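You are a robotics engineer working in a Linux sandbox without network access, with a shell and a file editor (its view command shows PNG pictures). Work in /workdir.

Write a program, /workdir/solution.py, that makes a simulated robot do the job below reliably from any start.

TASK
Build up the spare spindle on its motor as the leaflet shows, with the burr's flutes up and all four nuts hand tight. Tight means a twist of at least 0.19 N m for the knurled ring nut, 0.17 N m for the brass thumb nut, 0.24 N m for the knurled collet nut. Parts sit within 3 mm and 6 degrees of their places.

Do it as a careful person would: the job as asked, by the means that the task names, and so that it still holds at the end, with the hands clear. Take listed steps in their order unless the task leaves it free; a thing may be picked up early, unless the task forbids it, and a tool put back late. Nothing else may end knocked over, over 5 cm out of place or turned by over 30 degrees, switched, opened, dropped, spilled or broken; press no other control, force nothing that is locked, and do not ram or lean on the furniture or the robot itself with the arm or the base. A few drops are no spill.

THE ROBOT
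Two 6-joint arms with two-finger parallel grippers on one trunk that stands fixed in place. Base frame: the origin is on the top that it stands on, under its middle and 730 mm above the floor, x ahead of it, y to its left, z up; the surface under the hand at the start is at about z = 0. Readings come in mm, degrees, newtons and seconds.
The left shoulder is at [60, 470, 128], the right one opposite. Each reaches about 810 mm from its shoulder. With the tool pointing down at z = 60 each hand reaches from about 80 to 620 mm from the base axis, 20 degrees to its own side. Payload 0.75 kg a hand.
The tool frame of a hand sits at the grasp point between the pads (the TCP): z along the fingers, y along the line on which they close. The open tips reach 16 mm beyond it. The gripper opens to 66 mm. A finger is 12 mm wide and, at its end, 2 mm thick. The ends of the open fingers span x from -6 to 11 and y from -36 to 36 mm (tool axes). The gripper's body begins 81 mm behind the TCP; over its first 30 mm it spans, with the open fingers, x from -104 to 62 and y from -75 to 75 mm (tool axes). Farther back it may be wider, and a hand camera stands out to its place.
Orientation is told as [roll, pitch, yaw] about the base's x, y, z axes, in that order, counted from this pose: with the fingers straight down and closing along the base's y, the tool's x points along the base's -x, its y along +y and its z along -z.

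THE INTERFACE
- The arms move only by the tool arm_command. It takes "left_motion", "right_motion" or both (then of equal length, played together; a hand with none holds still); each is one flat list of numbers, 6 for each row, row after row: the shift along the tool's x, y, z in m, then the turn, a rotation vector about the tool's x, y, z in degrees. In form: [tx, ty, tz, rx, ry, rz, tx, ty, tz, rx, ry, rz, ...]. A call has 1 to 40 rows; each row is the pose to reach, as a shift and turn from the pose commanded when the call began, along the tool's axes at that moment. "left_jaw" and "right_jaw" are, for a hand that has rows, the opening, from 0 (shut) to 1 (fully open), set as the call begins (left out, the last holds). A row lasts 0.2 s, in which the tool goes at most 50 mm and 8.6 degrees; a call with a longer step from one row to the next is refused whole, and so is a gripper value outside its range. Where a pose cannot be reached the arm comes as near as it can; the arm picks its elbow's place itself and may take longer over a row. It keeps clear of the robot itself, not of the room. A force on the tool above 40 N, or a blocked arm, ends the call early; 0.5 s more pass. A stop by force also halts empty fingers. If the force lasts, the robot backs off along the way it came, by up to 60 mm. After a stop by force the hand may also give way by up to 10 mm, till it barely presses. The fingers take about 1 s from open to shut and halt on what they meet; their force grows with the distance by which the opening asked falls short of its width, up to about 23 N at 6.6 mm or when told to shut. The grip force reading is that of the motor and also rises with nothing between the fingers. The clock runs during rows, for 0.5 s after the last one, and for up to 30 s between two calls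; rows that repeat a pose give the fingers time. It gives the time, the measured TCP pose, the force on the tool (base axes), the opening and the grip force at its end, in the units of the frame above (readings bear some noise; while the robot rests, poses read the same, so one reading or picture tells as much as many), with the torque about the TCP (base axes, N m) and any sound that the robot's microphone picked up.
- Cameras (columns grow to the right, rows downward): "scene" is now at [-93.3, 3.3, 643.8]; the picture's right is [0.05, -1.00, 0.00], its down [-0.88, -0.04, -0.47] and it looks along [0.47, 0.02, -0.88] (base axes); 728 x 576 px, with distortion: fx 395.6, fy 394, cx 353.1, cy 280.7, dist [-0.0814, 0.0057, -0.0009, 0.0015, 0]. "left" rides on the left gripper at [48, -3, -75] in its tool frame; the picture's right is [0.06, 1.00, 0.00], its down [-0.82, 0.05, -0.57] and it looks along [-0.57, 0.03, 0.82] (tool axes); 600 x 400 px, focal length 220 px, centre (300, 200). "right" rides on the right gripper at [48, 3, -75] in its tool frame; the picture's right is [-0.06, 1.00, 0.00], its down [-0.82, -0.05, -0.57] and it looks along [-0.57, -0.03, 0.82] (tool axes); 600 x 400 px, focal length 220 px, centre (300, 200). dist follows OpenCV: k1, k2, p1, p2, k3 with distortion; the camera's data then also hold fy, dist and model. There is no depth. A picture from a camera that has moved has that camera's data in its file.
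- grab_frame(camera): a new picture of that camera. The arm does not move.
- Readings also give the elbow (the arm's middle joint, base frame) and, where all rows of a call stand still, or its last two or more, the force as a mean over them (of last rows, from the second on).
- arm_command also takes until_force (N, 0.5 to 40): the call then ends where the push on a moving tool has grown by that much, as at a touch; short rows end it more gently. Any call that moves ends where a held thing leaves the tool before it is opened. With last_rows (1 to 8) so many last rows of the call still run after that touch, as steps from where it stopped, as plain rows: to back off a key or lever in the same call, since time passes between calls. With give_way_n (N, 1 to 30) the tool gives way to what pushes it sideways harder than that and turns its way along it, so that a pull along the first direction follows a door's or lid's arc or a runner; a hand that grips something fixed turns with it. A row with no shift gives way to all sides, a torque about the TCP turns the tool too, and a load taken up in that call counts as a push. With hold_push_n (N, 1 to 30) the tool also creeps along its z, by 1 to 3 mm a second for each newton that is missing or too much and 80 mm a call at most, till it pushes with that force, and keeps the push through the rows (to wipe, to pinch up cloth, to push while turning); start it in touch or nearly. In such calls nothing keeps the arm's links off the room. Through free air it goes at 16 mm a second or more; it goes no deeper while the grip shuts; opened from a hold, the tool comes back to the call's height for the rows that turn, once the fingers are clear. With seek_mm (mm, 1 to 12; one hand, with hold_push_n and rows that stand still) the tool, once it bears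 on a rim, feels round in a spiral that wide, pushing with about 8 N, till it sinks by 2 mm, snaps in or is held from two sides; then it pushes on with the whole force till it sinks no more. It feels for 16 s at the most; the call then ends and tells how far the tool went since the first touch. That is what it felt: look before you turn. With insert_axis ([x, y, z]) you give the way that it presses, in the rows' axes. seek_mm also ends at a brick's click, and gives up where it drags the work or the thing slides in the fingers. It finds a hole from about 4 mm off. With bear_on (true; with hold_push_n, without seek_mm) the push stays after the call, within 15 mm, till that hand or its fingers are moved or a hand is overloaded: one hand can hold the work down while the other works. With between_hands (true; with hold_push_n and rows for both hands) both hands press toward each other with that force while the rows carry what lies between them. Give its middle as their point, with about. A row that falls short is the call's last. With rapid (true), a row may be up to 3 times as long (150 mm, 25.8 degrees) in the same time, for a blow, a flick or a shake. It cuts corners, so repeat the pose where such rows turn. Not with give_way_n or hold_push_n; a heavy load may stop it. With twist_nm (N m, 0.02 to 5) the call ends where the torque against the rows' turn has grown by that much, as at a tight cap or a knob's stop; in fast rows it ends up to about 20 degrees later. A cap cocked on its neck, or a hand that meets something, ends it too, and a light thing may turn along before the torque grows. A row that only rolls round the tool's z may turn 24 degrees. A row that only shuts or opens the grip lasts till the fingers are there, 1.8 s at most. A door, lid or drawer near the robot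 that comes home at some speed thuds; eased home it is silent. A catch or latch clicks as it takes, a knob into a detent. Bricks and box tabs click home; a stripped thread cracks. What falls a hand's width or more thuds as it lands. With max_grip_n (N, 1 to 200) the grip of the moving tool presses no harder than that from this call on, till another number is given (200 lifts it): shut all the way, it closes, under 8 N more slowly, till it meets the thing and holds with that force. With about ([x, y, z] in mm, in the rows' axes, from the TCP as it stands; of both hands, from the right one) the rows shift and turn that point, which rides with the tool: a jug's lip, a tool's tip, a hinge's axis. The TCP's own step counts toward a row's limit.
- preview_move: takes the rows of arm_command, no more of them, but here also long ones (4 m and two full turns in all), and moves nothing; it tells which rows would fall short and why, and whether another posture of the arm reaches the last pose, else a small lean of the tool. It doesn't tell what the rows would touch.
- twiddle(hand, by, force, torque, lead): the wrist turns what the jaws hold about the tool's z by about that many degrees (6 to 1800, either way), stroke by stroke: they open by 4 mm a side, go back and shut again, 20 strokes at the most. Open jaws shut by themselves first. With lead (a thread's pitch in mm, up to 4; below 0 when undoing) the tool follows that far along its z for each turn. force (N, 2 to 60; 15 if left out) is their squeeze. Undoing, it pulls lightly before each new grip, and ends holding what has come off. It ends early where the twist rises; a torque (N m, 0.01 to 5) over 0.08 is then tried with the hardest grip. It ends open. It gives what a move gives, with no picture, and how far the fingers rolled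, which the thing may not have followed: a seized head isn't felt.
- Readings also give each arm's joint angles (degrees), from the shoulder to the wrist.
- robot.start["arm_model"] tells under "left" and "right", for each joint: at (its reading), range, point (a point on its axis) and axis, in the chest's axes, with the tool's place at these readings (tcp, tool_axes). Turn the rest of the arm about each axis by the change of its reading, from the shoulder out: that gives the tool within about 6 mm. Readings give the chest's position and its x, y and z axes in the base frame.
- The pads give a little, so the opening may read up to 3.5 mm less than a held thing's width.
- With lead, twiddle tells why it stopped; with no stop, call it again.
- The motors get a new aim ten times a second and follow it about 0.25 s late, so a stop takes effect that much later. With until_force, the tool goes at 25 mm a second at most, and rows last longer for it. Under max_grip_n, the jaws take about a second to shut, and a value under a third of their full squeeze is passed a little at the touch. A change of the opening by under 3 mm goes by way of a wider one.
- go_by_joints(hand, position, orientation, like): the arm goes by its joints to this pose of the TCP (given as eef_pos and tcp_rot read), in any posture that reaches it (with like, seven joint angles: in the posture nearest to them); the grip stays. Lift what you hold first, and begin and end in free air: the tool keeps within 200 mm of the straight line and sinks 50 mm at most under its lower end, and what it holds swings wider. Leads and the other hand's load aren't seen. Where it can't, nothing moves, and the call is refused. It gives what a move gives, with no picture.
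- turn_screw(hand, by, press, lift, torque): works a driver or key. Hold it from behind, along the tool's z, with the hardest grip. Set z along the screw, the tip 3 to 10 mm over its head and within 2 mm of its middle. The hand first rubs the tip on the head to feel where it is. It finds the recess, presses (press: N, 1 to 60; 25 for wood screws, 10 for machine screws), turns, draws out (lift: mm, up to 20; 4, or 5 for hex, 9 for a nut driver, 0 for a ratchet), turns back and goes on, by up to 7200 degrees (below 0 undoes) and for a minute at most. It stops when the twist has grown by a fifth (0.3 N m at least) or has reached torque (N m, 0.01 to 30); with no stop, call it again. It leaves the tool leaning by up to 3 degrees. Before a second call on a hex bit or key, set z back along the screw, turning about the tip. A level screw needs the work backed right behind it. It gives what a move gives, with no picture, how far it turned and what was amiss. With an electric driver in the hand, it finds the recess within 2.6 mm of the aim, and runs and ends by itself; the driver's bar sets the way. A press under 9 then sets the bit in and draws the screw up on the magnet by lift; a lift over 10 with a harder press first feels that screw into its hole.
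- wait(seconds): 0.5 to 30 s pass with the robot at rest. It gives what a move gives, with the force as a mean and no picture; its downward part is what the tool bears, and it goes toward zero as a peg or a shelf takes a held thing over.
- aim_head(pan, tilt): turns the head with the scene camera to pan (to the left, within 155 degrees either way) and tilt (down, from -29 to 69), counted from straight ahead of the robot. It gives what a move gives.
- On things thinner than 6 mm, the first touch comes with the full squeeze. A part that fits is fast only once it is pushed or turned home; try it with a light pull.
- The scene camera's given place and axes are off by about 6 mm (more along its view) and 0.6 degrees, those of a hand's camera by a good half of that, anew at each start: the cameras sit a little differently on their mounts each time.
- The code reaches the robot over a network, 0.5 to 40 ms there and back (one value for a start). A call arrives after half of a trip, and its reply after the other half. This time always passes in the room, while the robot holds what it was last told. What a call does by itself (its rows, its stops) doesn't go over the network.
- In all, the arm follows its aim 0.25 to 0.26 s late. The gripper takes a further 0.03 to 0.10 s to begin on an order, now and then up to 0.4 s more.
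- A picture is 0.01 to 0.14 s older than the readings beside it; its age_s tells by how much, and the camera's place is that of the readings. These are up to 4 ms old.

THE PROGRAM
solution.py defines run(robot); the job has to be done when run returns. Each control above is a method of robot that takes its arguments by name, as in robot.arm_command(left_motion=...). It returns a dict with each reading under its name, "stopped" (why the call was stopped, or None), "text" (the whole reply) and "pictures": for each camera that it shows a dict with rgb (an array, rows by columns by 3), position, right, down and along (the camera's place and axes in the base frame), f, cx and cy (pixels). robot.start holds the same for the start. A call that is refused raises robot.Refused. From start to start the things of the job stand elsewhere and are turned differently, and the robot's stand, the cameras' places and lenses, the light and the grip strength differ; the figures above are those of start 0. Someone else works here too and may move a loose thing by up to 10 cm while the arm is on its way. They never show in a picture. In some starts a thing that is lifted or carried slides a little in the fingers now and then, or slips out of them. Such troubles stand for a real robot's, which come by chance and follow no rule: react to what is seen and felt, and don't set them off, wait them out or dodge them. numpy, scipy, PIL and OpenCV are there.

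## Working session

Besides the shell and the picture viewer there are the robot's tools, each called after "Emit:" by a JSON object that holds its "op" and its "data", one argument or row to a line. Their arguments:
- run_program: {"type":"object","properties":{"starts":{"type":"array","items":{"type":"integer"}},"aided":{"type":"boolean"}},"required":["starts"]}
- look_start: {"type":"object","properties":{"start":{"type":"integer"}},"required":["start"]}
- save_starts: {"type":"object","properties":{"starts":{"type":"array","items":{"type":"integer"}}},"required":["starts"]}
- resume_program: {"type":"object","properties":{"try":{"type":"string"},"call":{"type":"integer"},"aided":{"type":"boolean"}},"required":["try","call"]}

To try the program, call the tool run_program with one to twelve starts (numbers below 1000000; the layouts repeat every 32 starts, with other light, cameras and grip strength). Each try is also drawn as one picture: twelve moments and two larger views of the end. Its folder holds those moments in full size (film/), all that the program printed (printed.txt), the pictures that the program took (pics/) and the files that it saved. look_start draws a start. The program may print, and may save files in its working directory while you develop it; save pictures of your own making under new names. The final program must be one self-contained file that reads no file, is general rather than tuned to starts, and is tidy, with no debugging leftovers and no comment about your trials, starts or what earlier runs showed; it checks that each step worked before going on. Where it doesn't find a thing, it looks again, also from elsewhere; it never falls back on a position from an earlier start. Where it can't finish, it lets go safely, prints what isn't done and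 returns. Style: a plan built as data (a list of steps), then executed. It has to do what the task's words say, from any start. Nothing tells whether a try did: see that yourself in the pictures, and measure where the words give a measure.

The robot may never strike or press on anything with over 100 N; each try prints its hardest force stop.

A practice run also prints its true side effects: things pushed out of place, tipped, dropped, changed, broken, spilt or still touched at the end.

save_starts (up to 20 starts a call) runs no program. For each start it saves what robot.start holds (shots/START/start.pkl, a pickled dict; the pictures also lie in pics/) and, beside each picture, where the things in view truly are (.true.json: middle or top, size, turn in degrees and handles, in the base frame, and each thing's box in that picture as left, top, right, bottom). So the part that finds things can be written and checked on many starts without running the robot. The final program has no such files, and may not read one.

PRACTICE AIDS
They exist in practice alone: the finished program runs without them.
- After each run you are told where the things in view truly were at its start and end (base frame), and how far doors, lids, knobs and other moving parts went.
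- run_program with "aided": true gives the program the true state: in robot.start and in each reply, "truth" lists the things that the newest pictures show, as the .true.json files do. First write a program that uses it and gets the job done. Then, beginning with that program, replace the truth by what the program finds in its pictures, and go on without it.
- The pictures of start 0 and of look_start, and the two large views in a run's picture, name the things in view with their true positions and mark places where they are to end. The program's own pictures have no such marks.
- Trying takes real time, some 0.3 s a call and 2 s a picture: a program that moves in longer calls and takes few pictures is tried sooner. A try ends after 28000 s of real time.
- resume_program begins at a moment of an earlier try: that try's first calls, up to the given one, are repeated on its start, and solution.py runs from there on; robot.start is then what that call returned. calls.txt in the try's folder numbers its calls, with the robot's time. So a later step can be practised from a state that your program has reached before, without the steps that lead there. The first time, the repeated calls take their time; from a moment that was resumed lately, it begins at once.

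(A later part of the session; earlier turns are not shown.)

```bash
cd /workdir; cat dev/k_main.py dev/i_bench.py
```

```text
from j_work import *

# ---------------------------------------------------------------- the job

ON_SHAFT = (SHAFT_TOP, SHAFT_STEP)
EITHER_END = range(0, 360, 180)
THUMB_THREAD = Thread(pitch=1.0, home=180, twist=0.17, clear=6.5, slack=2.8, at_once=True)

PLAN = [
    Step(DOWEL, Place(DOWEL_HOLES[0], 82, (FLANGE,))),
    Step(DOWEL, Place(DOWEL_HOLES[1], 82, (FLANGE,))),
    Step(SHIELD, Place((0, 0), FLANGE, (SHAFT_TOP, STUD_TOP, SHAFT_STEP, 112), turns=EITHER_END)),
    Step(BEARING, Place((0, 0), 116, ON_SHAFT)),
    Step(SPACER, Place((0, 0), 128, ON_SHAFT)),
    Step(BEARING, Place((0, 0), 144, ON_SHAFT)),
    Step(RING_NUT, Place((0, 0), 161, ON_SHAFT), Thread(pitch=1.5, home=156, twist=0.19, clear=4.5, slack=2.2)),
    Step(HOUSING, Place((0, 0), 104, (SHAFT_TOP, 156, 148, 128, 116), guide=30, turns=EITHER_END)),
    Step(THUMB_NUT, Place(STUDS[0], 186, (STUD_TOP,)), THUMB_THREAD, snug=True),
    Step(THUMB_NUT, Place(STUDS[1], 186, (STUD_TOP,)), THUMB_THREAD),
    Step(THUMB_NUT, Place(STUDS[0], 186, (STUD_TOP,)), THUMB_THREAD),
    Step(DUST_RING, Place((0, 0), 180, (SHAFT_TOP,))),
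    Step(COLLET, Place((0, 0), 201.8, (SHAFT_TOP,))),
    Step(BURR, Place((0, 0), 200.8, (228.5,))),
    Step(COLLET_NUT, Place((0, 0), 212.5, (263, 243, SHAFT_TOP), guide=20),
         Thread(pitch=1.5, home=207.7, twist=0.24, clear=7, slack=3.5)),
]


def run(robot):
    fitter, to_do = None, list(PLAN)
    try:
        fitter = Fitter(robot)
        fitter.take_stock()
        while to_do:
            fitter.carry_out(to_do[0])
            del to_do[0]
    except (Trouble, robot.Refused) as trouble:
        print(f"Stopped: {trouble}.")
    if fitter:
        fitter.stand_clear()
    if to_do:
        print("Not done: " + ", ".join(step.kind.name for step in to_do) + ".")
    else:
        print("The spindle is built up.")
from h_grip import *

# ---------------------------------------------------------------- the bench

RESTS = {"left": np.array([-12.0, -35.0, 112.0, 0.0, 100.0, 0.0]), "right": np.array([12.0, -35.0, 112.0, 0.0, 100.0, 0.0])}
GAZES = ((3, 55), (3, 65), (20, 50), (-15, 50))

# Views that cover the bench: (point looked at, azimuth, lean, distance).
SURVEY = {
    "left": (((0, 130, MAT), -65, -5, 330), ((-130, 200, 0), -100, -10, 260), ((40, 350, 0), -25, -10, 270),
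             ((180, 220, 0), -35, 0, 250), ((150, 20, MAT), -75, 10, 250)),
    "right": (((0, -130, MAT), 65, -5, 330), ((-130, -190, 0), 100, -10, 250), ((10, -340, 0), 30, -10, 250),
              ((120, -230, MAT), 60, -10, 240), ((130, -60, MAT), 75, 10, 250))}
# The points on its own side that a hand looks at from close by when something is missing.
SWEEP = ((-110, 10), (-130, 160), (-110, 310), (20, 340), (150, 300), (20, 170), (150, 150), (150, 10))
CONVINCING = 22           # a score that no stray edges reach from close by


class Bench:
    """The robot, and what it knows of the things before it. Poses are told on the board, from the motor's place."""

    def __init__(self, robot):
        self.robot = robot
        self.motor, self.board = Body(MOTOR, np.eye(4)), Body(KIT_BOARD, np.eye(4))
        self.motor_pushed = False                 # since it was last seen from both sides
        self.leaflet, self.parts = [], []
        self.views, self.unclear = [], []         # pictures since a part was last moved, and what they leave open
        motor = next((T for gaze in GAZES if (T := find_motor(head_view(robot, gaze))) is not None), None)
        if motor is None:
            raise Trouble("the motor is not in sight")
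        stand = inv(pose(rz(heading(motor[:3, 0])), (*motor[:2, 3], 0)))
        self.fixtures = fixtures(stand)
        self.arms = {hand: Arm(robot, hand, stand) for hand in HANDS}

    def now(self): return max(arm.reply['time'] for arm in self.arms.values()), self.robot.n  # dev
    def bodies(self, *but):
        return [self.motor, self.board] + self.fixtures + self.leaflet + [part for part in self.parts if part not in but]

    def covers(self):
        """What may hide a loose part, other than loose parts."""
        return [self.motor, self.board] + self.fixtures[1:] + self.leaflet

    def built(self):
        return [self.motor] + [part for part in self.parts if part.fitted]

    def loose(self, kind=None):
        return [part for part in self.parts if not part.fitted and kind in (None, part.kind)]

    def forget(self, part):
        self.parts.remove(part)
        self.views, self.unclear = [], [part]

    # -- moving

    def go(self, arm, goal):
        """Takes an arm to a posture, with the other one out of its way."""
        if goal is not RESTS[arm.hand]:
            self.rest(arm)
        path = route(arm, goal, self.bodies(), 22 if len(arm.sights) > 1 else 50)
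        arm.sag *= 0.4
        stopped = arm.follow(path + path[-1:] * 2, None if arm.load else JAW)
        if stopped:
            raise Trouble(f"the {arm.hand} arm was stopped on its way: {stopped}")

    def rest(self, *but):
        for arm in self.arms.values():
            if arm not in but and np.abs(arm.q - RESTS[arm.hand]).max() > 8:
                self.go(arm, RESTS[arm.hand])

    # -- looking

    def look(self, arm, between_fingers=False):
        """A picture from a hand, placed by the motor and the board in it."""
        view = arm.snap()
        covers = self.parts + ([Body(arm.load.shape, arm.tool @ arm.load.T)] if arm.load else [])
        keep_look(self, arm, view, covers)  # dev
        view.motor = None if arm.load else self.motor_in(arm, view, covers)
        if view.motor is not None and norm(between(self.motor.T, view.motor)) > 2.0:
            self.motor_pushed = True
            self.move_motor(view.motor)
        arm.sight(view, Body(Group(self.board, self.motor), np.eye(4)), covers)
        if between_fingers:
            view.unmask()
        view.discount([self.motor, self.board] + self.leaflet[:1], covers)
        return view

    def motor_in(self, arm, view, covers):
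        """Where on the board a picture shows the motor, which the work may have pushed; None if it doesn't tell."""
        if len(arm.sights) < 6 or norm(view.eye - self.motor.middle) > 300:
            return None
        spread = 4 * arm.expected(view)[1]
        board = fit(self.board, [view], spread, covers + [self.motor], (3, 2, 1.5), spacing=4)
        if board.share < 0.75 or board.count < 90:
            return None
        motor, pushed = Body(MOTOR, board.T @ self.motor.T), spread_of(5, 5, 0.01, 0.01, 0.01, 3)
        spread = np.linalg.inv(np.linalg.inv(spread) + board.sharpness)
        steps = np.array([(x, y, 0, 0, 0, a) for x in range(-12, 13) for y in range(-12, 13) for a in range(-8, 9)])
        afar = nudged(motor.T, steps[edge_scores(motor, [view], steps, covers, 6)[0].argmax()])
        near, far = (fit(motor, [view], spread + pushed, covers, (3, 2, 1.5, 1.5), start, 4) for start in (motor.T, afar))
        found = far if far.share > near.share + 0.1 else near
        if found.count < 135 or found.share < 0.48:
            return None
        spread = spread + np.linalg.inv(0.3 * found.sharpness + np.linalg.inv(100 * (spread + pushed)))
        x, y, *_, yaw = pushed @ np.linalg.solve(pushed + spread, between(motor.T, found.T))
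        return self.motor.T @ pose(rz(yaw), (x, y, 0))

    def move_motor(self, T):
        move = T @ inv(self.motor.T)
        for body in self.built():
            body.T = move @ body.T
        log('  MOTOR', between(np.eye(4), self.motor.T)[[0, 1, 5]], true(self, Kind('spindle motor', *[0] * 5), np.zeros(3)))  # dev

    def settle_motor(self):
        """Finds the place of a motor that has been pushed, from both sides."""
        views = []
        for arm, swerve in itertools.product(self.arms.values(), (-30, 30)) if self.motor_pushed else ():
            views += self.look_at(arm, self.motor.T[:3, 3] + 70 * UP, heading(-arm.root[:3, 3]) + swerve, 25, 210)
        if steps := [between(self.motor.T, view.motor) for view in views if view.motor is not None]:
            self.move_motor(nudged(self.motor.T, np.mean(steps, 0)))
        self.motor_pushed = False

    def look_over(self, gaze):
        """Adds a picture from the head."""
        self.rest()
        view = head_view(self.robot, gaze)
        if (motor := find_motor(view)) is not None:
            view.camera = inv(motor) @ view.camera
            if not self.leaflet and (foot := find_leaflet(view)) is not None:
                self.leaflet = [Body(SHEET, foot @ SHEET_LEAN), Body(SHEET_FOOT, foot)]
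            view.discount([self.motor, self.board] + self.leaflet[:1])
            self.views.append(view)
            keep(view, 'head')  # dev

    def look_at(self, arm, target, azimuth, lean, distance, margin=24.0, but=()):
        """Adds a picture from a hand; none if the hand cannot get there."""
        goal = viewpoint(arm, np.array(target, float), self.bodies(*but), azimuth, lean, distance, margin if arm.sights else 70)
        if goal is None:
            return []
        self.go(arm, goal)
        self.views.append(self.look(arm))
        keep(self.views[-1], 'survey' if distance > 235 else 'near', at=target)  # dev
        return self.views[-1:]

    def nearer_arm(self, point):
        return min(self.arms.values(), key=lambda arm: norm(point - arm.root[:3, 3]))

    def survey(self, swerve=0):
        for hand in HANDS:
            for target, azimuth, lean, distance in SURVEY[hand]:
                self.look_at(self.arms[hand], target, azimuth + swerve, lean, distance, 30)

    def sweep(self, arm, swerve):
        side = np.sign(arm.root[1, 3])
        for x, y in SWEEP:
            target = np.array([x, side * y, MAT])
            self.look_at(arm, target, heading(target - arm.root[:3, 3]) + side * swerve, 10, 190, 40)

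    def note_parts(self):
        found, self.unclear = search(self.views, self.covers(), self.parts)
        self.parts += found
        log('  found', [(p.kind.name[-8:], p.middle.round().tolist(), round(p.tilt), round(p.share, 2)) for p in found], 'unclear', [(p.kind.name[-8:], p.middle.round().tolist(), round(p.score)) for p in self.unclear])  # dev

    def take_stock(self):
        """Finds the leaflet and the parts."""
        for gaze in GAZES:
            if not self.leaflet:
                self.look_over(gaze)
        self.survey()
        self.note_parts()
        for kind in KINDS:
            with contextlib.suppress(Hopeless):
                self.seek(kind, kind.count, (0,))

    def seek(self, kind, count, swerves=(0, -40)):
        """Looks further and further afield until so many loose parts of a kind are known."""
        def enough():
            self.note_parts()
            guesses = []
            for guess in self.unclear:
                if guess.kind is kind and all(norm(guess.middle - other.middle) > 20 for other in guesses):
                    guesses.append(guess)
            for guess in guesses[:3]:
                if len(self.loose(kind)) < count and not any(guess.meets(part) for part in self.parts):
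                    self.inspect(guess)
            return len(self.loose(kind)) >= count

        if len(self.loose(kind)) >= count:
            return
        for last in [part for part in self.unclear if part.kind is kind and not self.views]:
            arm = self.nearer_arm(last.middle)
            self.look_at(arm, last.middle, heading(last.middle - arm.root[:3, 3]), -10, 300)
            if enough():
                return
        for gaze, swerve in zip(GAZES, swerves):
            if swerve or len(self.views) < 8:
                self.views = []
                self.look_over(gaze)
                self.survey(swerve)
                self.parts = [part for part in self.parts if part.fitted]
            if enough():
                return
            for hand in reversed(HANDS):
                self.sweep(self.arms[hand], 35 + 1.5 * swerve)
                if enough():
                    return
        raise Hopeless(f"the {kind.name} is nowhere to be seen")

    def inspect(self, part):
        """Looks closely at a part, from two sides unless it plainly stands upright; None if it isn't there."""
        arm, views, found = self.nearer_arm(part.middle), [], part
        azimuth, covers = heading(part.middle - arm.root[:3, 3]), self.covers() + [p for p in self.parts if p is not part]
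        kinds = next(kinds for _, _, kinds in CLUES if part.kind in kinds)
        kinds = [kind for kind in kinds if kind is part.kind or sum(p.kind is kind for p in self.parts) < kind.count]
        for swerve, lean in ((0, 25), (80, 0), (-80, 0)):
            views += self.look_at(arm, found.middle, azimuth + swerve, lean, 115 + 1.5 * part.shape.radius, but=[part])
            if views:
                askew = len(views) > 1 and found.share < SURE
                found = max((locate(kind, views, part.middle[:2], 8, covers, askew) for kind in kinds), key=lambda p: p.score)
                log('  inspect', found.kind.name, found.middle, round(angle(found.T[:3, 2], UP)), found.flat, round(found.share, 2), round(found.score), true(self, found.kind, found.middle))  # dev
                keep(views[-1], 'inspect', bodies=[(found.kind.name, found.T)])  # dev
                plain = found.flat and found.tilt < 3 and (found.kind.either_way or found.score > 2 * CONVINCING)
                if found.share > SURE and found.score > CONVINCING and (plain or len(views) > 1) or found.score < 2:
                    break
        if found.share < 0.45 or found.score < CONVINCING:
            if part in self.parts:
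                self.forget(part)
            return None
        self.parts = [other for other in self.parts if other is not part] + [found]
        return found

    def fetchable(self, kind, xy):
        """A loose part of this kind, just seen from close by; of two, the one that lies to the side of xy."""
        self.seek(kind, 1)
        part = max(self.loose(kind), key=lambda part: part.middle[1] * np.sign(xy[1] + 0.5) + 1000 * (part.middle[2] > FLANGE))
        if part.middle[2] > FLANGE:
            return part
        found = self.inspect(part)
        if found is None or found.kind is not kind:
            raise Lost(f"the {kind.name} is not where it was")
        return found
```

```bash
cd /workdir; cat dev/j_work.py
```

```text
from i_bench import *

# ---------------------------------------------------------------- handling parts

STROKE = 130.0            # the wrist rolls so far to either side when it turns a nut
PADS = shift(0, 0, TIP - 4)
DRAG = 0.1                # a nut that takes more twist than this, in N m, has met something
SPARE_TWIST = 0.015       # a nut has to bear so much more than counts as tight
MORE_TWIST = 0.07         # and it is given so much more, if the pads hold


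@dataclass
class Thread:
    pitch: float
    home: float               # the height of the nut's foot when it is tight
    twist: float              # the least that counts as tight, in N m
    clear: float              # by which the fingertips stay above the nut's foot
    slack: float              # by which that may be missed
    at_once: bool = False     # the nut is held from above and turned before it is let go


@dataclass
class Step:
    kind: Kind
    place: Place
    thread: Thread = None
    snug: bool = False        # the nut is only run down and eased again, so that it doesn't tilt what it holds

    @property
    def leans(self):
        return {0: 0.0} if self.thread and self.thread.at_once else EASY_LEANS

    def is_seated(self, part):
        if part is None or part.tilt > 6:
            return False
        x, y, z = carry(inv(self.place.pose()), part.T[:3, 3])
        return math.hypot(x, y) < 4 and (self.thread.home - self.place.seat if self.thread else 0) - 6 < z < 2.3


def fit_held(view, tool, load, covers, ledges=()):
    """The pose of a held part, which may have slid or pivoted between the pads, and the share of its edges found.

    If it stands on one of the ledges, that tells its distance better than the picture does.
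    """
    body, into = Body(load.shape, tool @ load.T), inv(load.T) @ PADS
    slides, options = np.array([(x, 0, z) for x in range(-4, 5) for z in range(-8, 9)], float), []
    for pivot in range(-32, 33, 4):
        held = Body(load.shape, tool @ PADS @ pose(ry(pivot)) @ inv(into))
        steps = slides @ (inv(tool) @ held.T)[:3, :3]
        scores = evidence(held, [view], covers, np.c_[steps, 0 * steps])
        scores = scores - abs(scores.max()) * (0.02 * norm(slides, axis=1) + 0.01 * abs(pivot))
        options.append((scores.max(), held.T @ shift(*steps[scores.argmax()])))
    fits = []
    for start, favour in ((body.T, 0.05), (max(options, key=lambda option: option[0])[1], 0.0)):
        x, _, z, _, pivot, _ = np.abs(between(PADS, inv(tool) @ start @ into))
        spread = spread_about(spread_of(0.5 + x / 2, 0.3, 0.7 + z / 2, 0.8, 1.5 + pivot, 1), into)
        found = fit(body, [view], spread, covers, (3, 3, 2, 1.5, 1.5), start, 2)
        fits.append((found.share + favour, found, spread))
    log('   fits', *[(between(PADS, inv(tool) @ f.T @ into).round(1).tolist(), round(f.share, 2)) for _, f, _ in fits], round(view.share, 2))  # dev
    _, found, spread = max(fits, key=lambda entry: entry[0])
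    T = found.T
    for ledge in ledges:
        if abs(T[2, 3] - ledge) < 6:
            doubt, rate = np.linalg.inv(0.3 * found.sharpness + np.linalg.inv(4 * spread)), np.r_[T[2, :3], 0, 0, 0]
            T = nudged(T, doubt @ rate * (ledge - 0.3 - T[2, 3]) / (rate @ doubt @ rate + 0.6 ** 2))
    return T, found.share


def seen_in_place(view, step, covers, least):
    """The part as a picture shows it at its place, on its seat or caught above it; None if it isn't there."""
    place, options = step.place, []
    seats = np.linspace(step.thread.home if step.thread else place.seat, place.seat, 3 if step.thread else 1)
    for z in np.r_[seats, np.arange(place.seat + 4, place.top + 5, 6)]:
        spread = spread_of(0.75, 0.75, 1.25, 2, 2, 1.5) * (1 if z in seats else 6)
        found = fit(Body(step.kind.shape, place.pose(0, z)), [view], spread, covers, (4, 3, 2, 1.5, 1.5), spacing=2)
        options.append((found.share * (found.count > 15) + 0.1 * (z in seats), found.T))
    share, T = max(options, key=lambda option: option[0])
    log('  sits', round(options[0][0], 2), round(share, 2), T[:3, 3], round(angle(T[:3, 2], UP), 1))  # dev
    keep(view, 'after', bodies=[(step.kind.name, T)])  # dev
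    return Part(step.kind, T, flat=False) if share > least else None


class Fitter(Bench):
    """Takes the parts and fits them."""

    def carry_out(self, step):
        """Does one step, over again where something goes amiss, until the part is known to be in its place."""
        step, tried, troubles = replace(step, place=replace(step.place, base=self.motor)), [], []
        log('==', step.kind.name, self.now())  # dev
        begun = next((part for part in self.built()[1:] if part.kind is step.kind and step.is_seated(part)), None)
        if begun:
            begun.fitted = False
        while len(troubles) < 10:
            try:
                self.settle_motor()
                offered = begun or any(grip.place is step.place for grip in tried)
                part = offered and (self.look_again(step) if troubles else begun) or self.put_on(step, tried)
                if step.thread:
                    part = self.do_up(step, part)
                part.T, part.fitted = step.place.pose(0, step.thread and step.thread.home), True
                return
            except Trouble as trouble:
                log('  TROUBLE', trouble, self.now())  # dev
                troubles.append(trouble)
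                self.recover()
                if sum(isinstance(other, Hopeless) for other in troubles) > 1:
                    break
        raise Trouble(f"the {step.kind.name} could not be fitted ({troubles[-1]})")

    def put_on(self, step, tried):
        """Seats a part, by way of the bench where it first has to be taken another way round."""
        for _ in range(6):
            part, shunned = self.fetchable(step.kind, step.place.at), [grip.take for grip in tried]
            grip = plan_grip(part, step.place, step.leans, self.arms.values(), self.bodies(part), shunned)
            if grip is None:
                part, grip = self.make_room(part, shunned)
            log('  grip', part.kind.name, grip.arm.hand, round(grip.cost, 1), 'lean', round(angle(grip.hold[:3, 2], -UP)), grip.hold[:3, 3], 'to', np.round(grip.place.at), round(grip.place.stance[2, 2]), grip.arm.joints(grip.take).round(), grip.arm.joints(grip.place.pose(grip.spin) @ inv(grip.hold)).round())  # dev
            tried.append(grip)
            self.take(part, grip)
            part = self.lower(grip.arm, grip.place, grip.spin)
            if grip.place is not step.place:
                self.let_go(grip.arm, part)
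                continue
            if not (step.thread and step.thread.at_once and step.is_seated(part)):
                self.let_go(grip.arm, part)
                part = self.confirm(grip.arm, step, part)
            part.T = step.place.pose()
            return part
        raise Trouble(f"the {step.kind.name} cannot be taken the right way round")

    def make_room(self, part, shunned):
        """The nearest loose neighbour of a part that cannot be taken, and a grip that brings it to a free spot."""
        for other in sorted(self.loose(), key=lambda other: norm(other.middle - part.middle)):
            if other is not part and norm(other.middle - part.middle) < 130 and (other := self.inspect(other)):
                places = self.parking(other.kind, self.bodies(other))
                if grip := choose_grip(other, places, self.arms.values(), self.bodies(other), ALL_LEANS | WIDE_LEANS, shunned):
                    return other, grip
        raise Hopeless(f"there is no way to take the {part.kind.name}")

    def parking(self, kind, bodies):
        places = standing_places(kind, self.arms.values(), bodies)
        for side in lying_places(kind, self.arms.values(), bodies) if kind is not SHIELD else ():
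            side.cost = -3 if kind is BURR else 3
            places.append(side)
        return places

    # -- checking

    def confirm(self, arm, step, part):
        """Looks whether a part that has just been let go sits in its place; gives it as it is seen."""
        seen = seen_in_place(self.look(arm), step, self.built(), 0.53)
        log('      ', true(self, part.kind, part.middle), self.now())  # dev
        self.forget(part)
        if seen is None:
            raise Lost(f"the {part.kind.name} is not on the motor")
        self.parts.append(seen)
        if not step.is_seated(seen):
            raise Trouble(f"the {part.kind.name} does not sit right")
        return seen

    def look_again(self, step):
        """After a mishap: the part, if it sits in its place all the same."""
        there = Part(step.kind, step.place.pose())
        for arm in sorted(self.arms.values(), key=lambda arm: norm(there.middle - arm.root[:3, 3])):
            noted = [part for part in self.loose(step.kind) if norm((part.middle - there.middle)[:2]) < 15]
            for view in self.look_at(arm, there.middle, heading(there.middle - arm.root[:3, 3]), 30, 160, but=noted):
                seen = seen_in_place(view, step, self.built(), 0.55 if noted else 0.73)
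                log('      ', true(self, there.kind, there.middle), self.now())  # dev
                self.parts = [part for part in self.parts if part not in noted] + [seen] * (seen is not None)
                return seen if step.is_seated(seen) else None
        return None

    # -- after a mishap

    def recover(self):
        """Brings the hands back to a known state: empty, open and in free air."""
        for arm in self.arms.values():
            with contextlib.suppress(Trouble):
                if arm.load and arm.gap < arm.load.kind.width - 6:
                    arm.load = None
                if arm.load:
                    self.put_aside(arm)
                elif arm.jaw < JAW:
                    self.withdraw(arm)

    def put_aside(self, arm):
        kind = arm.load.kind
        self.lift(arm)
        way = best_put(arm, kind, arm.load.T, self.parking(kind, self.bodies()), Obstacles(self.bodies()))
        self.let_go(arm, self.lower(arm, *way[1:]) if way else Part(kind, arm.tool @ arm.load.T))

    def stand_clear(self):
        with contextlib.suppress(Trouble, self.robot.Refused):
            self.recover()
            self.rest()

    # -- taking

    def take(self, part, grip):
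        arm, kind = grip.arm, part.kind
        self.go(arm, arm.joints(grip.take @ shift(z=-BACK_OFF)))
        view = self.look(arm)
        seen = refined(Part(kind, part.T, part.flat), [view], self.built(), 1.2, 2.0)
        log('  close', round(view.share, 2), between(part.T, seen.T), round(seen.share, 2), true(self, kind, part.middle))  # dev
        keep(view, 'close', bodies=[(kind.name, seen.T)])  # dev
        if seen.share < 0.38:
            self.forget(part)
            raise Lost(f"the {kind.name} is not where it was")
        turned = swing(part.T[:3, 2], seen.T[:3, 2]) if kind.round else seen.T[:3, :3] @ part.T[:3, :3].T
        take = shift(*seen.middle) @ pose(turned) @ shift(*-part.middle) @ grip.take
        part.T = seen.T
        if arm.glide(take @ shift(z=-9), jaw=grip.opening) or arm.glide(take, 4):
            raise Trouble(f"the hand met something on its way to the {kind.name}")
        arm.settle(take, 0.9, 2)
        log('  at', between(take, arm.tool), arm.force)  # dev
        arm.set_jaw(0, 2)
        log('  shut', arm.gap, between(take, arm.tool))  # dev
        if not arm.grips(kind):
            arm.set_jaw(grip.opening, 2)
            raise Trouble(f"the {kind.name} is not between the fingers")
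        self.forget(part)
        arm.load = Part(kind, inv(arm.tool) @ take @ grip.hold)
        arm.load.T[1, 3] = grip.hold[1, 3]
        self.lift(arm)

    def lift(self, arm):
        """Draws the held part straight up, off the bench or off the motor."""
        foot = (arm.tool @ arm.load.T)[:3, 3]
        top = max(carry(body.T, body.shape.high)[2] for body in self.built())
        rise = top + 8 - foot[2] if norm(foot[:2] - self.motor.T[:2, 3]) < 8 else 0 if foot[2] > SHAFT_TOP else LIFT
        while rise > 0 and joint_room(arm.rough_joints(shift(z=rise) @ arm.tool)) < 0:
            rise -= 3
        if rise > 0:
            arm.glide(shift(z=rise) @ arm.tool, 7)

    # -- putting

    def measure_held(self, arm, ledges=()):
        """Finds anew how the hand holds its part."""
        load = arm.load
        view = self.look(arm, between_fingers=load.kind.round)
        tool = view.camera @ inv(arm.mount)
        T, share = fit_held(view, tool, load, self.built(), ledges)
        log('   held foot', T[:3, 3], 'mid', carry(T, load.shape.middle), round(angle(T[:3, 2], UP), 1), true(self, load.kind, T[:3, 3]))  # dev
        keep(view, 'hand', bodies=[(load.kind.name, T)], prior=load.T, tool=tool)  # dev
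        if share < 0.25 and not arm.grips(load.kind):
            arm.load = None
            raise Lost(f"the {load.kind.name} is not in the fingers")
        load.T = inv(tool) @ T

    def lower(self, arm, place, spin):
        """Brings the held part over a place and down to its seat, or as far as it goes; tells where it is."""
        load, planned = arm.load, arm.load.T
        self.go(arm, arm.joints(place.pose(spin, place.top + 18) @ inv(load.T)))
        self.measure_held(arm)
        if norm(between(planned, load.T)) > 6:
            way = best_put(arm, load.kind, load.T, [place], Obstacles(self.bodies()))
            if way is None and place.ledges:
                raise Trouble(f"the {load.kind.name} has slid in the fingers")
            if way and abs(wrap(way[2] - spin)) > 12:
                spin = way[2]
            self.go(arm, arm.joints(place.pose(spin, place.top + 18) @ inv(load.T)))
            self.measure_held(arm)
        arm.glide(place.pose(spin, place.top + 11) @ inv(load.T), 5)
        slim = load.kind.width < 25
        for attempt in itertools.count():
            z = self.feel_down(arm, place, spin)
            if z < place.seat - 3 and place.ledges:
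                self.measure_held(arm)
                x, y, z = (arm.tool @ load.T - place.pose(spin, 0))[:3, 3]
                if z < place.seat - 3.5 or math.hypot(x, y) > 3.5:
                    raise Trouble(f"the {load.kind.name} has missed its place")
            if z < place.seat + 2.2 or z < min(place.ledges, default=np.inf) - 6 and (slim or z < place.seat + 9 or attempt > 1):
                break
            if attempt > 3 and z < place.top - 6:
                break
            if attempt > 3:
                raise Trouble(f"the {load.kind.name} does not go into its place")
            self.measure_held(arm, place.ledges if slim else ())
            z = (arm.tool @ load.T)[2, 3]
            if z < place.seat + 1.5:
                break
            arm.glide(place.pose(spin, z + 4) @ inv(load.T), 3, free=False)
            arm.steer(carry(load.T, (0, 0, place.guide)), carry(place.pose(spin), (0, 0, place.guide))[:2])
            log('   peck', round((arm.tool @ load.T)[2, 3], 1))  # dev
        return Part(load.kind, arm.tool @ load.T)

    @staticmethod
    def feel_down(arm, place, spin):
        """Sinks the held part, in short steps wherever it may catch, till it bears on something; tells at what height."""
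        guide, xy = carry(arm.load.T, (0, 0, place.guide)), carry(place.pose(spin), (0, 0, place.guide))[:2]
        z, stalls = (arm.tool @ arm.load.T)[2, 3], 0.0
        for _ in range(120):
            ledge = max([ledge for ledge in place.ledges if ledge < z + 4] + [place.seat])
            if z > ledge + 14 and not stalls:
                arm.glide(place.pose(spin, ledge + 9) @ inv(arm.load.T), 5, free=False, until_force=8)
            else:
                depth = np.clip(z - place.seat + 1, 1.6, 2.5) + 1.5 * (stalls > 0)
                arm.glide(shift(z=-depth) @ arm.steered(guide, xy), free=z > place.top + 5)
            before, z = z, (arm.tool @ arm.load.T)[2, 3]
            log('   down', round(before - z, 1), carry(arm.tool, guide)[:2] - xy, round(z, 1), arm.force, round(angle((arm.tool @ arm.load.T)[:3, 2], UP), 1))  # dev
            stalls = stalls + (1 if arm.presses else 0.4) if before - z < 0.5 else 0
            if stalls > (0.9 if z < place.seat + 1.5 else 1.9) or z < place.seat - 4:
                break
        return z

    def let_go(self, arm, part):
        arm.load = None
        self.parts.append(part)
        arm.set_jaw(opening_for(part.kind), 2)
        self.withdraw(arm)

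    def withdraw(self, arm):
        """Backs the empty hand away and opens it."""
        if arm.jaw == 0:
            arm.set_jaw(arm.gap + 8, 2)
        arm.glide(way_out(arm, arm.tool, 2 * round(arm.gap / 2), self.bodies()), 7, free=False)
        arm.set_jaw(JAW, 2)

    # -- nuts

    def do_up(self, step, nut):
        """Turns a seated nut down till it is tight, or snug; gives it as it then sits."""
        if arm := next((arm for arm in self.arms.values() if arm.load), None):
            arm.load = None
            self.parts.append(nut)
        else:
            arm = self.reach_for_nut(step, nut)
        done = self.screw(arm, step, nut)
        counted_home = nut.T[2, 3] < step.thread.home + 1.8
        if done and step.snug:
            self.stroke(arm, step, nut, -STROKE)
        arm.set_jaw(nut.kind.width + 7)
        arm.roll(-arm.q[5])
        self.withdraw(arm)
        if counted_home:
            self.look(arm)
        else:
            nut = self.confirm(arm, step, nut)
        log('      ', true(self, nut.kind, nut.middle), self.now())  # dev
        if not done or nut.T[2, 3] > step.thread.home + 2.5:
            raise Trouble(f"the {nut.kind.name} does not get tight")
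        return nut

    def reach_for_nut(self, step, nut):
        """Brings the open hand that reaches best round a nut, pointing straight down."""
        def round_it(arm):
            at = step.place.pose(0, nut.T[2, 3] + step.thread.clear + TIP)[:3, 3]
            return facing(heading(at - arm.root[:3, 3]), 0, at)

        arm = min(self.arms.values(), key=lambda arm: strain(arm, round_it(arm)))
        self.go(arm, arm.joints(way_out(arm, round_it(arm), nut.kind.width + 12, self.bodies())))
        self.look(arm)
        arm.set_jaw(nut.kind.width + 12)
        if arm.glide(round_it(arm), 6):
            raise Trouble(f"the hand met something on its way to the {nut.kind.name}")
        return arm

    def screw(self, arm, step, nut):
        """Runs a nut down with the hand that stands round it, and tightens it; tells whether it bore the twist."""
        thread, eased = step.thread, 0
        if arm.jaw == 0 and angle(arm.tool[:3, 2], -UP) < 3:
            self.turn_nut(arm, step, nut, STROKE - arm.q[5], twist_nm=DRAG)
        for _ in range(round(180 * (step.place.seat - thread.home) / thread.pitch / STROKE) + 8):
            if self.stroke(arm, step, nut, 2 * STROKE, twist_nm=DRAG) is None:
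                continue
            if not self.bears(arm, step, nut, 1.5 * DRAG if step.snug else thread.twist + SPARE_TWIST, 8):
                continue
            if nut.T[2, 3] > thread.home + 3 and eased < 1:
                eased += 1
                self.stroke(arm, step, nut, -2 * STROKE)
                continue
            if step.snug:
                return True
            self.bears(arm, step, nut, thread.twist + MORE_TWIST, 3, 20)
            if self.bears(arm, step, nut, thread.twist + SPARE_TWIST, 4):
                return True
        return False

    def bears(self, arm, step, nut, twist, strokes, degrees=32):
        """Turns a nut on slowly, in short strokes, till it bears this twist almost at once; tells whether it did."""
        for k in range(strokes):
            bound_after = self.stroke(arm, step, nut, degrees, pace=4, twist_nm=twist)
            if bound_after is None and arm.twist < 0.7 * DRAG:
                break
            if bound_after is not None and bound_after < 12 + 3 * k:
                return True
        return False

    def stroke(self, arm, step, nut, degrees, **options):
        """Grips a nut anew, with the tool on its axis and the wrist rolled back as far as needed, and turns it."""
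        arm.set_jaw(nut.kind.width + 7)
        back = np.clip(arm.q[5], max(-STROKE, -STROKE - degrees), min(STROKE, STROKE - degrees)) - arm.q[5]
        if abs(back) > 2:
            arm.roll(back)
        arm.hover(step.place.pose(0, nut.T[2, 3] + step.thread.clear)[:3, 3], step.thread.slack)
        arm.set_jaw(0)
        if not arm.grips(nut.kind):
            self.forget(nut)
            raise Lost(f"the {nut.kind.name} is not between the fingers")
        return self.turn_nut(arm, step, nut, degrees, **options)

    @staticmethod
    def turn_nut(arm, step, nut, degrees, **options):
        """Turns the nut in the jaws, on or off; tells after how many degrees it bound, if it did."""
        began, thread = arm.q[5], step.thread
        stopped = arm.roll(degrees, **options)
        turned = arm.q[5] - began
        nut.T = step.place.pose(0, np.clip(nut.T[2, 3] - thread.pitch * turned / 360, thread.home, step.place.seat))
        log('  W', options.get('twist_nm', 0), 'STOP' if stopped else 'ran', round(turned), round(nut.T[2, 3], 1), (carry(arm.tool, (0, 0, TIP)) - nut.T[:3, 3]).round(1), arm.gap, arm.twist)  # dev
        return turned if stopped else None
```

```bash
cd /workdir; cat dev/d_arm.py
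```

```text
from c_view import *

# ---------------------------------------------------------------- the arms

SHOULDERS = {"left": np.array([60.0, 470.0, 128.0]), "right": np.array([60.0, -470.0, 128.0])}
UPPER_ARM, ELBOW_OFFSET, FOREARM, WRIST = 300.0, 60.0, 300.0, 199.7
LOWEST = np.array([-125.0, -100.0, 22.0, -165.0, 12.0, -168.0])
HIGHEST = np.array([125.0, 67.0, 165.0, 165.0, 121.0, 168.0])
LENSES = {"left": pose(turn((-28.07, -26.44, 83.62)), (47.9, -3.0, -74.0)),
          "right": pose(turn((-26.87, -28.49, 90.17)), (47.9, 2.9, -74.3))}
JAW, TIP = 66.0, 16.2
PLAY = np.array([0.15, 0.62, 0.3, 0.11, 0.15, 0.06])      # by which friction holds each joint back
LEEWAY = np.array([4.0, 3.0, 7.0, 8.0, 4.0, 6.0])         # from these working limits to the joints' ends

# The arm as a chain of single motions: (which of the six, joint or None, fixed amount, how far it may be off).
CHAIN = (
    (0, None, 0, 7.0), (1, None, 0, 7.0), (2, None, 0, 4.0), (3, None, 0, 0.4), (4, None, 0, 0.4),
    (5, 0, 0, 2.2), (3, None, 0, 0.3), (0, None, 0, 1.0), (4, 1, 0, 1.2),
    (0, None, ELBOW_OFFSET, 1.0), (2, None, UPPER_ARM, 2.0), (3, None, 0, 0.15), (4, 2, 0, 1.2),
    (2, None, FOREARM, 2.0), (0, None, 0, 0.5), (1, None, 0, 0.7), (5, 3, 0, 2.2), (4, 4, 0, 2.2),
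    (3, None, 0, 0.15), (2, None, WRIST, 1.5), (5, 5, 0, 3.0))
JOINTS = [k for k, link in enumerate(CHAIN) if link[1] is not None]
DOUBT = np.array([link[3] for link in CHAIN] + [0.6, 0.6, 0.6, 0.3, 0.3, 0.3])

# One finger: x, y outward from the pad, z. Its outline at some heights, and the edges its camera sees.
FINGER = ((16.5, -4.0, 8.0, 0.0, 2.0), (-35.0, -19.5, 19.0, 4.8, 24.5), (-55.0, -26.0, 22.0, 6.8, 32.0),
          (-81.0, -26.0, 24.0, 8.0, 36.0))
FINGER_EDGES = np.array([
    [5.85, 0, 16.14, -3.85, 0.2, 16.18], [-2.26, 0.39, 14.43, -24.19, 6.18, -49.54],
    [8.36, 1.7, 16.81, 18.8, 24.29, -35.02], [7.1, 5.1, -27.69, 10.64, 7.33, -46.91],
    [13.28, 7.07, -46.35, 20.61, 8.16, -54.19], [7.47, 8.07, -55.4, 18.69, 8.37, -55.26]]).reshape(-1, 2, 3)
PALM = Shape(Solid(-108, -81, 2, (21, 73)), Solid(-200, -108, 10, (22, 32)),
             Solid(-105, -72, 2, (15, 16), (45, 0)), Solid(-86, -74, 4, (18, 0), (18, 0)),
             Solid(-150, -105, 2, (43, 21), (-68, 0)), Solid(-105, -94, 2, (21, 21), (-83, 0)))


class Trouble(Exception):
    """A move or a step did not come out as it should."""


class Lost(Trouble):
    """A part is no longer where it was: in the fingers, on the bench or on the motor."""


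class Hopeless(Trouble):
    """Every way that is known has been tried."""


def link_pose(which, amount):
    T = np.eye(4)
    if which < 3:
        T[which, 3] = amount
    else:
        i, j, c, s = (which + 1) % 3, (which + 2) % 3, math.cos(math.radians(amount)), math.sin(math.radians(amount))
        T[i, i], T[i, j], T[j, i], T[j, j] = c, -s, s, c
    return T


def link_poses(shoulder, q, errors=np.zeros(len(CHAIN))):
    """The frame after each motion of the chain; the last one is the tool."""
    frames = [shoulder]
    for (which, joint, amount, _), error in zip(CHAIN, errors):
        amount = (amount if joint is None else q[joint]) + error
        frames.append(frames[-1] @ link_pose(which, amount) if amount else frames[-1])
    return frames[1:]


def joints_for(T):
    """Joint angles that put the tool of a faultless arm at T, told from its shoulder; the elbow is up."""
    x, y, z = (T[:3, 3] - WRIST * T[:3, 2]).tolist()
    upper, offset = math.hypot(UPPER_ARM, ELBOW_OFFSET), math.atan2(ELBOW_OFFSET, UPPER_ARM)
    bend = math.acos(min(1, max(-1, (x * x + y * y + z * z - upper ** 2 - FOREARM ** 2) / (2 * upper * FOREARM))))
    lift = math.atan2(math.hypot(x, y), z) - math.atan2(FOREARM * math.sin(bend), upper + FOREARM * math.cos(bend))
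    waist = math.atan2(y, x)
    c, s, cf, sf = math.cos(waist), math.sin(waist), math.cos(lift + bend), math.sin(lift + bend)
    M = (np.array([[c * cf, s * cf, -sf], [-s, c, 0], [c * sf, s * sf, cf]]) @ T[:3, :3]).tolist()
    return np.degrees([waist, lift - offset, bend + offset,
                       math.atan2(M[1][2], M[0][2]), math.acos(max(-1, min(1, M[2][2]))), math.atan2(M[2][1], -M[2][0])])


def joint_room(q):
    """Degrees between a posture and the nearest limit; the wrist also keeps off the waist's axis."""
    return float(min(np.minimum(q - LOWEST, HIGHEST - q).min(), (wrist_reach(q) - 60) / 4))


def wrist_reach(q):
    lift, bend = np.radians(q[1:3])
    return UPPER_ARM * math.sin(lift) + ELBOW_OFFSET * math.cos(lift) + FOREARM * math.sin(lift + bend)


def droop(q):
    """By how much the arm's own weight draws the joints past their aim."""
    return np.array([0, 0.003 * (wrist_reach(q) - 270), 0, 0, 0.15, 0])


def both_fingers(points, gap):
    points = points + (0, gap / 2, 0)
    return np.r_[points, points * (1, -1, 1)]


@functools.cache
def finger_skin():
    heights = np.r_[np.arange(16.5, -8, -3.0), np.arange(-11, -82, -7.0)]
    rings = np.array([np.interp(-heights, -np.array(FINGER)[:, 0], column) for column in np.array(FINGER).T]).T
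    return np.array([(x, y, z) for z, x0, x1, y0, y1 in rings
                     for x in np.linspace(x0, x1, 7) for y in np.linspace(y0, y1, 4)
                     if x in (x0, x1) or y in (y0, y1)])


@functools.cache
def hand_clouds(*gaps):
    """The fingertips at these openings, and the rest of the hand."""
    fingers = np.concatenate([both_fingers(finger_skin(), gap) for gap in gaps])
    tips = fingers[:, 2] > -5
    return Cloud(fingers[tips]), Cloud(np.r_[fingers[~tips], PALM.skin(6)[0]], 32)


class FingerEdges:
    """The open fingers as a shape that can be fitted in their own camera's picture."""
    middle = np.zeros(3)

    @staticmethod
    def edges(eye, step):
        share = np.linspace(0.12, 0.88, 14)[:, None, None]
        points = (FINGER_EDGES[:, 0] * (1 - share) + FINGER_EDGES[:, 1] * share).reshape(-1, 3)
        tangents = np.tile(unit(FINGER_EDGES[:, 1] - FINGER_EDGES[:, 0]), (len(share), 1))
        return both_fingers(points, JAW), both_fingers(tangents, 0)


def camera_of(picture):
    axes = np.c_[picture["right"], picture["down"], picture["along"]]
    return pose(Rotation.from_matrix(axes).as_matrix(), picture["position"])


class Arm:
    """One arm: where its tool truly is, learnt from its pictures of the motor, and how to move it there.

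    True poses are told in the bench's frame; `q` are joint angles as the motors read them.
    """

    def __init__(self, robot, hand, stand):
        self.robot, self.hand = robot, hand
        self.shoulder = pose(p=SHOULDERS[hand])
        self.root = stand @ self.shoulder
        self.note(robot.start)
        self.aim = self.read_pose
        picture = robot.start["pictures"][hand]
        self.told_lens = inv(self.read_pose) @ camera_of(picture)
        self.lens = self.find_lens(picture)
        self.errors, self.doubt = np.zeros(len(DOUBT)), np.diag(DOUBT ** 2)
        self.sights, self.drift = [], np.eye(4)
        self.sag = np.zeros(6)    # what has to be added to each joint's aim, as the last moves have shown
        self.jaw = JAW            # the opening last asked for
        self.load = None          # what it holds, placed in the tool's frame

    # -- readings

    def note(self, reply):
        self.reply = reply
        roll, pitch, yaw = reply[self.hand + "_tcp_rot"]
        self.read_pose = pose(rz(yaw) @ ry(pitch) @ rx(roll) @ DOWN, reply[self.hand + "_eef_pos"])
        self.q = joints_for(inv(self.shoulder) @ self.read_pose)
        self.gap, self.twist = reply[self.hand + "_finger_gap"], reply[self.hand + "_wrist_torque"][2]
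        self.presses = reply[self.hand + "_wrist_force"][2] > 3.5
        self.force = reply[self.hand + "_wrist_force"]  # dev

    @property
    def tool(self):
        return self.tool_at(self.q)

    def tool_at(self, q):
        return self.drift @ link_poses(self.root, q, self.errors)[-1]

    def rough_joints(self, T):
        return joints_for(inv(self.root) @ T) - self.errors[JOINTS]

    def joints(self, T, rounds=3):
        """The readings at which the tool is truly at T."""
        home = inv(self.root)
        q = wanted = joints_for(home @ T)
        for _ in range(rounds):
            q = q + wrap(wanted - joints_for(home @ self.tool_at(q)))
        return q

    # -- learning where the hand is

    def find_lens(self, picture):
        """Where the camera sits on the hand, from the fingers in its picture."""
        view, fingers = View(picture, LENSES[self.hand]), Body(FingerEdges, np.eye(4))
        steps = np.array([(*xyz, 0, 0, 0) for xyz in itertools.product(np.arange(-11, 11.1, 0.8), repeat=3)])
        start = nudged(fingers.T, steps[edge_scores(fingers, [view], steps)[0].argmax()])
        found = fit(fingers, [view], spread_of(4, 4, 4, 0.15, 0.15, 0.15), start=start)
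        return inv(found.T) @ LENSES[self.hand]

    def camera_at(self, q):
        """The camera's pose, and how it moves with each error of the chain."""
        frames = link_poses(self.root, q, self.errors)
        camera = nudged(frames[-1] @ self.lens, self.errors[-6:])
        moves = np.zeros((6, len(DOUBT)))
        for k, (frame, which) in enumerate(zip(frames + [camera] * 6, [link[0] for link in CHAIN] + list(range(6)))):
            axis = frame[:3, which % 3]
            moves[:, k] = np.r_[axis, 0, 0, 0] if which < 3 else np.r_[np.radians(np.cross(frame[:3, 3], axis)), axis]
        return camera, moves

    @property
    def mount(self):
        return nudged(self.lens, self.errors[-6:])

    def snap(self):
        """A new picture, placed by what is known of the arm, with the fingers masked."""
        picture = self.robot.grab_frame(camera=self.hand)["pictures"][self.hand]
        self.q = joints_for(inv(self.shoulder) @ camera_of(picture) @ inv(self.told_lens))
        view = View(picture, self.mount)
        for finger in np.split(both_fingers(finger_skin(), self.gap), 2):
            view.open[view.outline(finger, 2) > 0] = 0
        view.q, view.camera = self.q, self.camera_at(self.q)[0]
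        return view

    def expected(self, view):
        """The camera's pose for a picture, by the joints; how far that may be off in all, and how far by chance."""
        camera, moves = self.camera_at(view.q)
        floor = spread_about(spread_of(0.2, 0.2, 0.2, 0.05, 0.05, 0.05), camera)
        return camera, moves @ self.doubt @ moves.T + floor, floor

    def sight(self, view, rig, covers=()):
        """Fits the rig in a picture and learns from it; tells whether it was there."""
        camera, spread, floor = self.expected(view)
        view.camera, start, self.drift = camera, rig.T, np.eye(4)
        found = fit(rig, [view], 4 * spread, covers, (3, 2, 1.5), start, 4)
        if found.share < 0.85 or len(self.sights) < 5:
            spread = spread + 9 * floor
            for size in (1.7, 0.15, 0.02):
                steps = scatter(spread * size, 1200)
                start = nudged(start, steps[edge_scores(Body(rig.shape, start), [view], steps, covers, 9)[0].argmax()])
            second = fit(rig, [view], 4 * spread, covers, (6, 4, 3, 2, 1.5), start, 4)
            found = second if second.share > found.share + 0.03 else found
        view.share = found.share
        if found.share * found.count < (80 if len(self.sights) < 3 else 30) or found.share < 0.45:
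            return False
        view.camera = inv(found.T) @ camera
        self.sights.append((view.q, view.camera, np.linalg.solve(np.eye(6) + found.sharpness @ floor, found.sharpness)))
        self.learn()
        self.drift = view.camera @ inv(self.camera_at(view.q)[0])
        return True

    def learn(self):
        """The errors of the chain that best explain all sights so far."""
        for _ in range(3 if len(self.sights) < 6 else 1):
            sharpness, pull = np.diag(DOUBT ** -2), -self.errors / DOUBT ** 2
            for q, seen, weight in self.sights:
                camera, moves = self.camera_at(q)
                miss = between(np.eye(4), seen @ inv(camera))
                if len(self.sights) > 4 and q is not self.sights[-1][0]:
                    weight = weight / (1 + miss @ weight @ miss / 20)
                sharpness += moves.T @ weight @ moves
                pull += moves.T @ weight @ miss
            self.doubt = np.linalg.inv(sharpness)
            self.errors = self.errors + self.doubt @ pull

    # -- moving

    def rows(self, aims):
        return (np.array([between(self.aim, T) for T in aims]) * (1e-3, 1e-3, 1e-3, 1, 1, 1)).ravel().tolist()

    def refuses(self, T):
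        """Whether the robot would keep the tool from a pose near the arm's own foot."""
        inward = (self.root - T)[:3, 3] * (1, 1, 0)
        if norm(inward) > 230:
            return False
        aim = link_poses(self.shoulder, self.joints(shift(*6 * unit(inward)) @ T))[-1]
        return "no clear posture" in self.robot.preview_move(**{self.hand + "_motion": self.rows([aim])})["text"]

    def order(self, aims, jaw=None, **options):
        """Sends poses, as the robot reads them, as rows. Tells why it stopped, if it did."""
        if jaw is not None:
            self.jaw = min(jaw, JAW)
            options[self.hand + "_jaw"] = float(self.jaw / JAW)
        while aims:
            sent = list(itertools.takewhile(lambda T: norm(between(self.aim, T)[3:]) < 178, aims[:40]))
            self.note(self.robot.arm_command(**{self.hand + "_motion": self.rows(sent)}, **options))
            stopped, short = self.reply["stopped"], "out of reach" in self.reply["text"]
            if stopped or short:
                self.hold_still()
                if self.load and "left the tool" in str(stopped):
                    name, self.load = self.load.kind.name, None
                    raise Lost(f"the {name} slipped from the fingers")
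                if short and norm(between(self.aim, aims[-1])) > 15:
                    raise Trouble(f"the {self.hand} arm fell short of its way")
                return stopped
            self.aim, aims = sent[-1], aims[len(sent):]
        return None

    def hold_still(self):
        """Aims the arm outright at where it stands, for a call that is cut short leaves its aim unknown."""
        self.aim = link_poses(self.shoulder, self.q - droop(self.q) + self.sag / 2)[-1]
        angles = Rotation.from_matrix(self.aim[:3, :3] @ DOWN).as_euler("xyz", degrees=True)
        try:
            self.note(self.robot.go_by_joints(hand=self.hand, position=self.aim[:3, 3].tolist(), orientation=angles.tolist(),
                                              like=list(self.reply[self.hand + "_joint angles"])))
        except self.robot.Refused:
            self.aim = self.read_pose

    def follow(self, path, jaw=None, free=True, **options):
        """Moves through postures. Each joint is aimed past its goal by what its friction takes.

        The miss at the end is learnt; if the hand is not free, then only that in height, and only while it bears on nothing.
        """
        began = stuck = self.q
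        told, aims, way = joints_for(inv(self.shoulder) @ self.aim), [self.aim], np.zeros(6)
        for q in path:
            moves = np.abs(q - stuck) > (0.025, 0.04, 0.04, 0.06, 0.06, 0.1)
            way, stuck = np.where(moves, np.sign(q - stuck), way), np.where(moves, q, stuck)
            before, told = told, np.clip(stuck - droop(stuck) + self.sag + way * PLAY, LOWEST - LEEWAY, HIGHEST + LEEWAY)
            for pieces in itertools.count(1):
                piece = [link_poses(self.shoulder, before + (told - before) * (k + 1) / pieces)[-1] for k in range(pieces)]
                steps = [between(A, B) for A, B in itertools.pairwise(aims[-1:] + piece)]
                if all(norm(step[:3]) < 49.5 and norm(step[3:]) < 8.5 for step in steps):
                    break
            aims += piece
        stopped = self.order(aims[1:], jaw, **options)
        if not stopped and wrist_reach(stuck) > 200 and (free or not self.presses):
            trust = (0.6 if np.abs(stuck - began).max() > 15 else 0.4) if free else np.array([0, 0.3, 0.3, 0, 0, 0])
            self.sag = np.clip(self.sag + trust * np.clip(stuck - self.q, -0.8, 0.8) * np.abs(way), -1.2, 1.2)
        return stopped

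    def glide(self, T, step=12.0, jaw=None, rests=0, **options):
        """Moves the tool straight to T, by about `step` a row."""
        start = self.tool
        move = between(start, T)
        rows = max(1, math.ceil(max(norm(move[:3]), 3 * norm(move[3:])) / step))
        path = [self.joints(nudged(start, move * (k + 1) / rows)) for k in range(rows)]
        if joint_room(path[-1]) < -3:
            raise Trouble(f"the {self.hand} arm cannot reach there")
        return self.follow(path + path[-1:] * rests, jaw, **options)

    def settle(self, T, near=0.5, tries=4):
        """Corrects till the tool is that near T."""
        for _ in range(tries):
            miss = between(self.tool, T)
            if norm(miss[:3]) < near and norm(miss[3:]) < near + 0.3 or self.glide(T):
                break

    def steered(self, point, xy, rise=0.0):
        """The tool's pose if the wrist, which has least friction, bends to bring a point of the tool over xy.

        The elbow makes the rise; the shoulder, which sticks most, stays as it is.
        """
        bend = math.degrees(rise / FOREARM) / max(0.5, math.sin(math.radians(self.q[1] + self.q[2])))
        T = self.tool_at(self.q - (0, 0, bend, 0, 0, 0))
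        wrist = carry(T, (0, 0, -WRIST))
        lever = carry(T, point) - wrist
        return pose(p=wrist) @ pose(swing(lever, np.r_[xy - wrist[:2], lever[2]])) @ pose(p=-wrist) @ T

    def steer(self, point, xy, near=0.35, tries=4):
        for _ in range(tries):
            if norm(carry(self.tool, point)[:2] - xy) < near:
                break
            self.glide(self.steered(point, xy))

    def hover(self, at, slack):
        """Sets the tool upright with its fingertips at a point, give or take so much in height."""
        tips = np.array([0, 0, TIP])
        for attempt in range(8):
            T = self.tool
            miss = at - carry(T, tips)
            if angle(T[:3, 2], -UP) > 2.2 + 0.2 * attempt:
                self.glide(pose(swing(T[:3, 2], -UP) @ T[:3, :3], at) @ shift(z=-TIP))
            elif abs(miss[2]) > slack or norm(miss[:2]) > 0.6 + 0.1 * attempt:
                self.glide(self.steered(tips, at[:2], miss[2] * (abs(miss[2]) > slack / 2)))
            else:
                break
        log('    hover', attempt, miss, round(angle(T[:3, 2], -UP), 1))  # dev

    def roll(self, degrees, pace=23.5, rests=0, **options):
        """Turns the tool about its own axis, by the last joint alone and so many degrees a row."""
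        count = max(1, math.ceil(abs(degrees) / pace))
        aims = [self.aim @ pose(rz(degrees * (k + 1) / count)) for k in range(count)]
        return self.order(aims + aims[-1:] * rests, **options)

    def set_jaw(self, opening, rows=1):
        self.order([self.aim] * rows, opening)

    def grips(self, kind):
        """Whether the jaws stand as they would on a part of this kind; the pads give a little."""
        return abs(self.gap + 1.3 - kind.width) < 3
```

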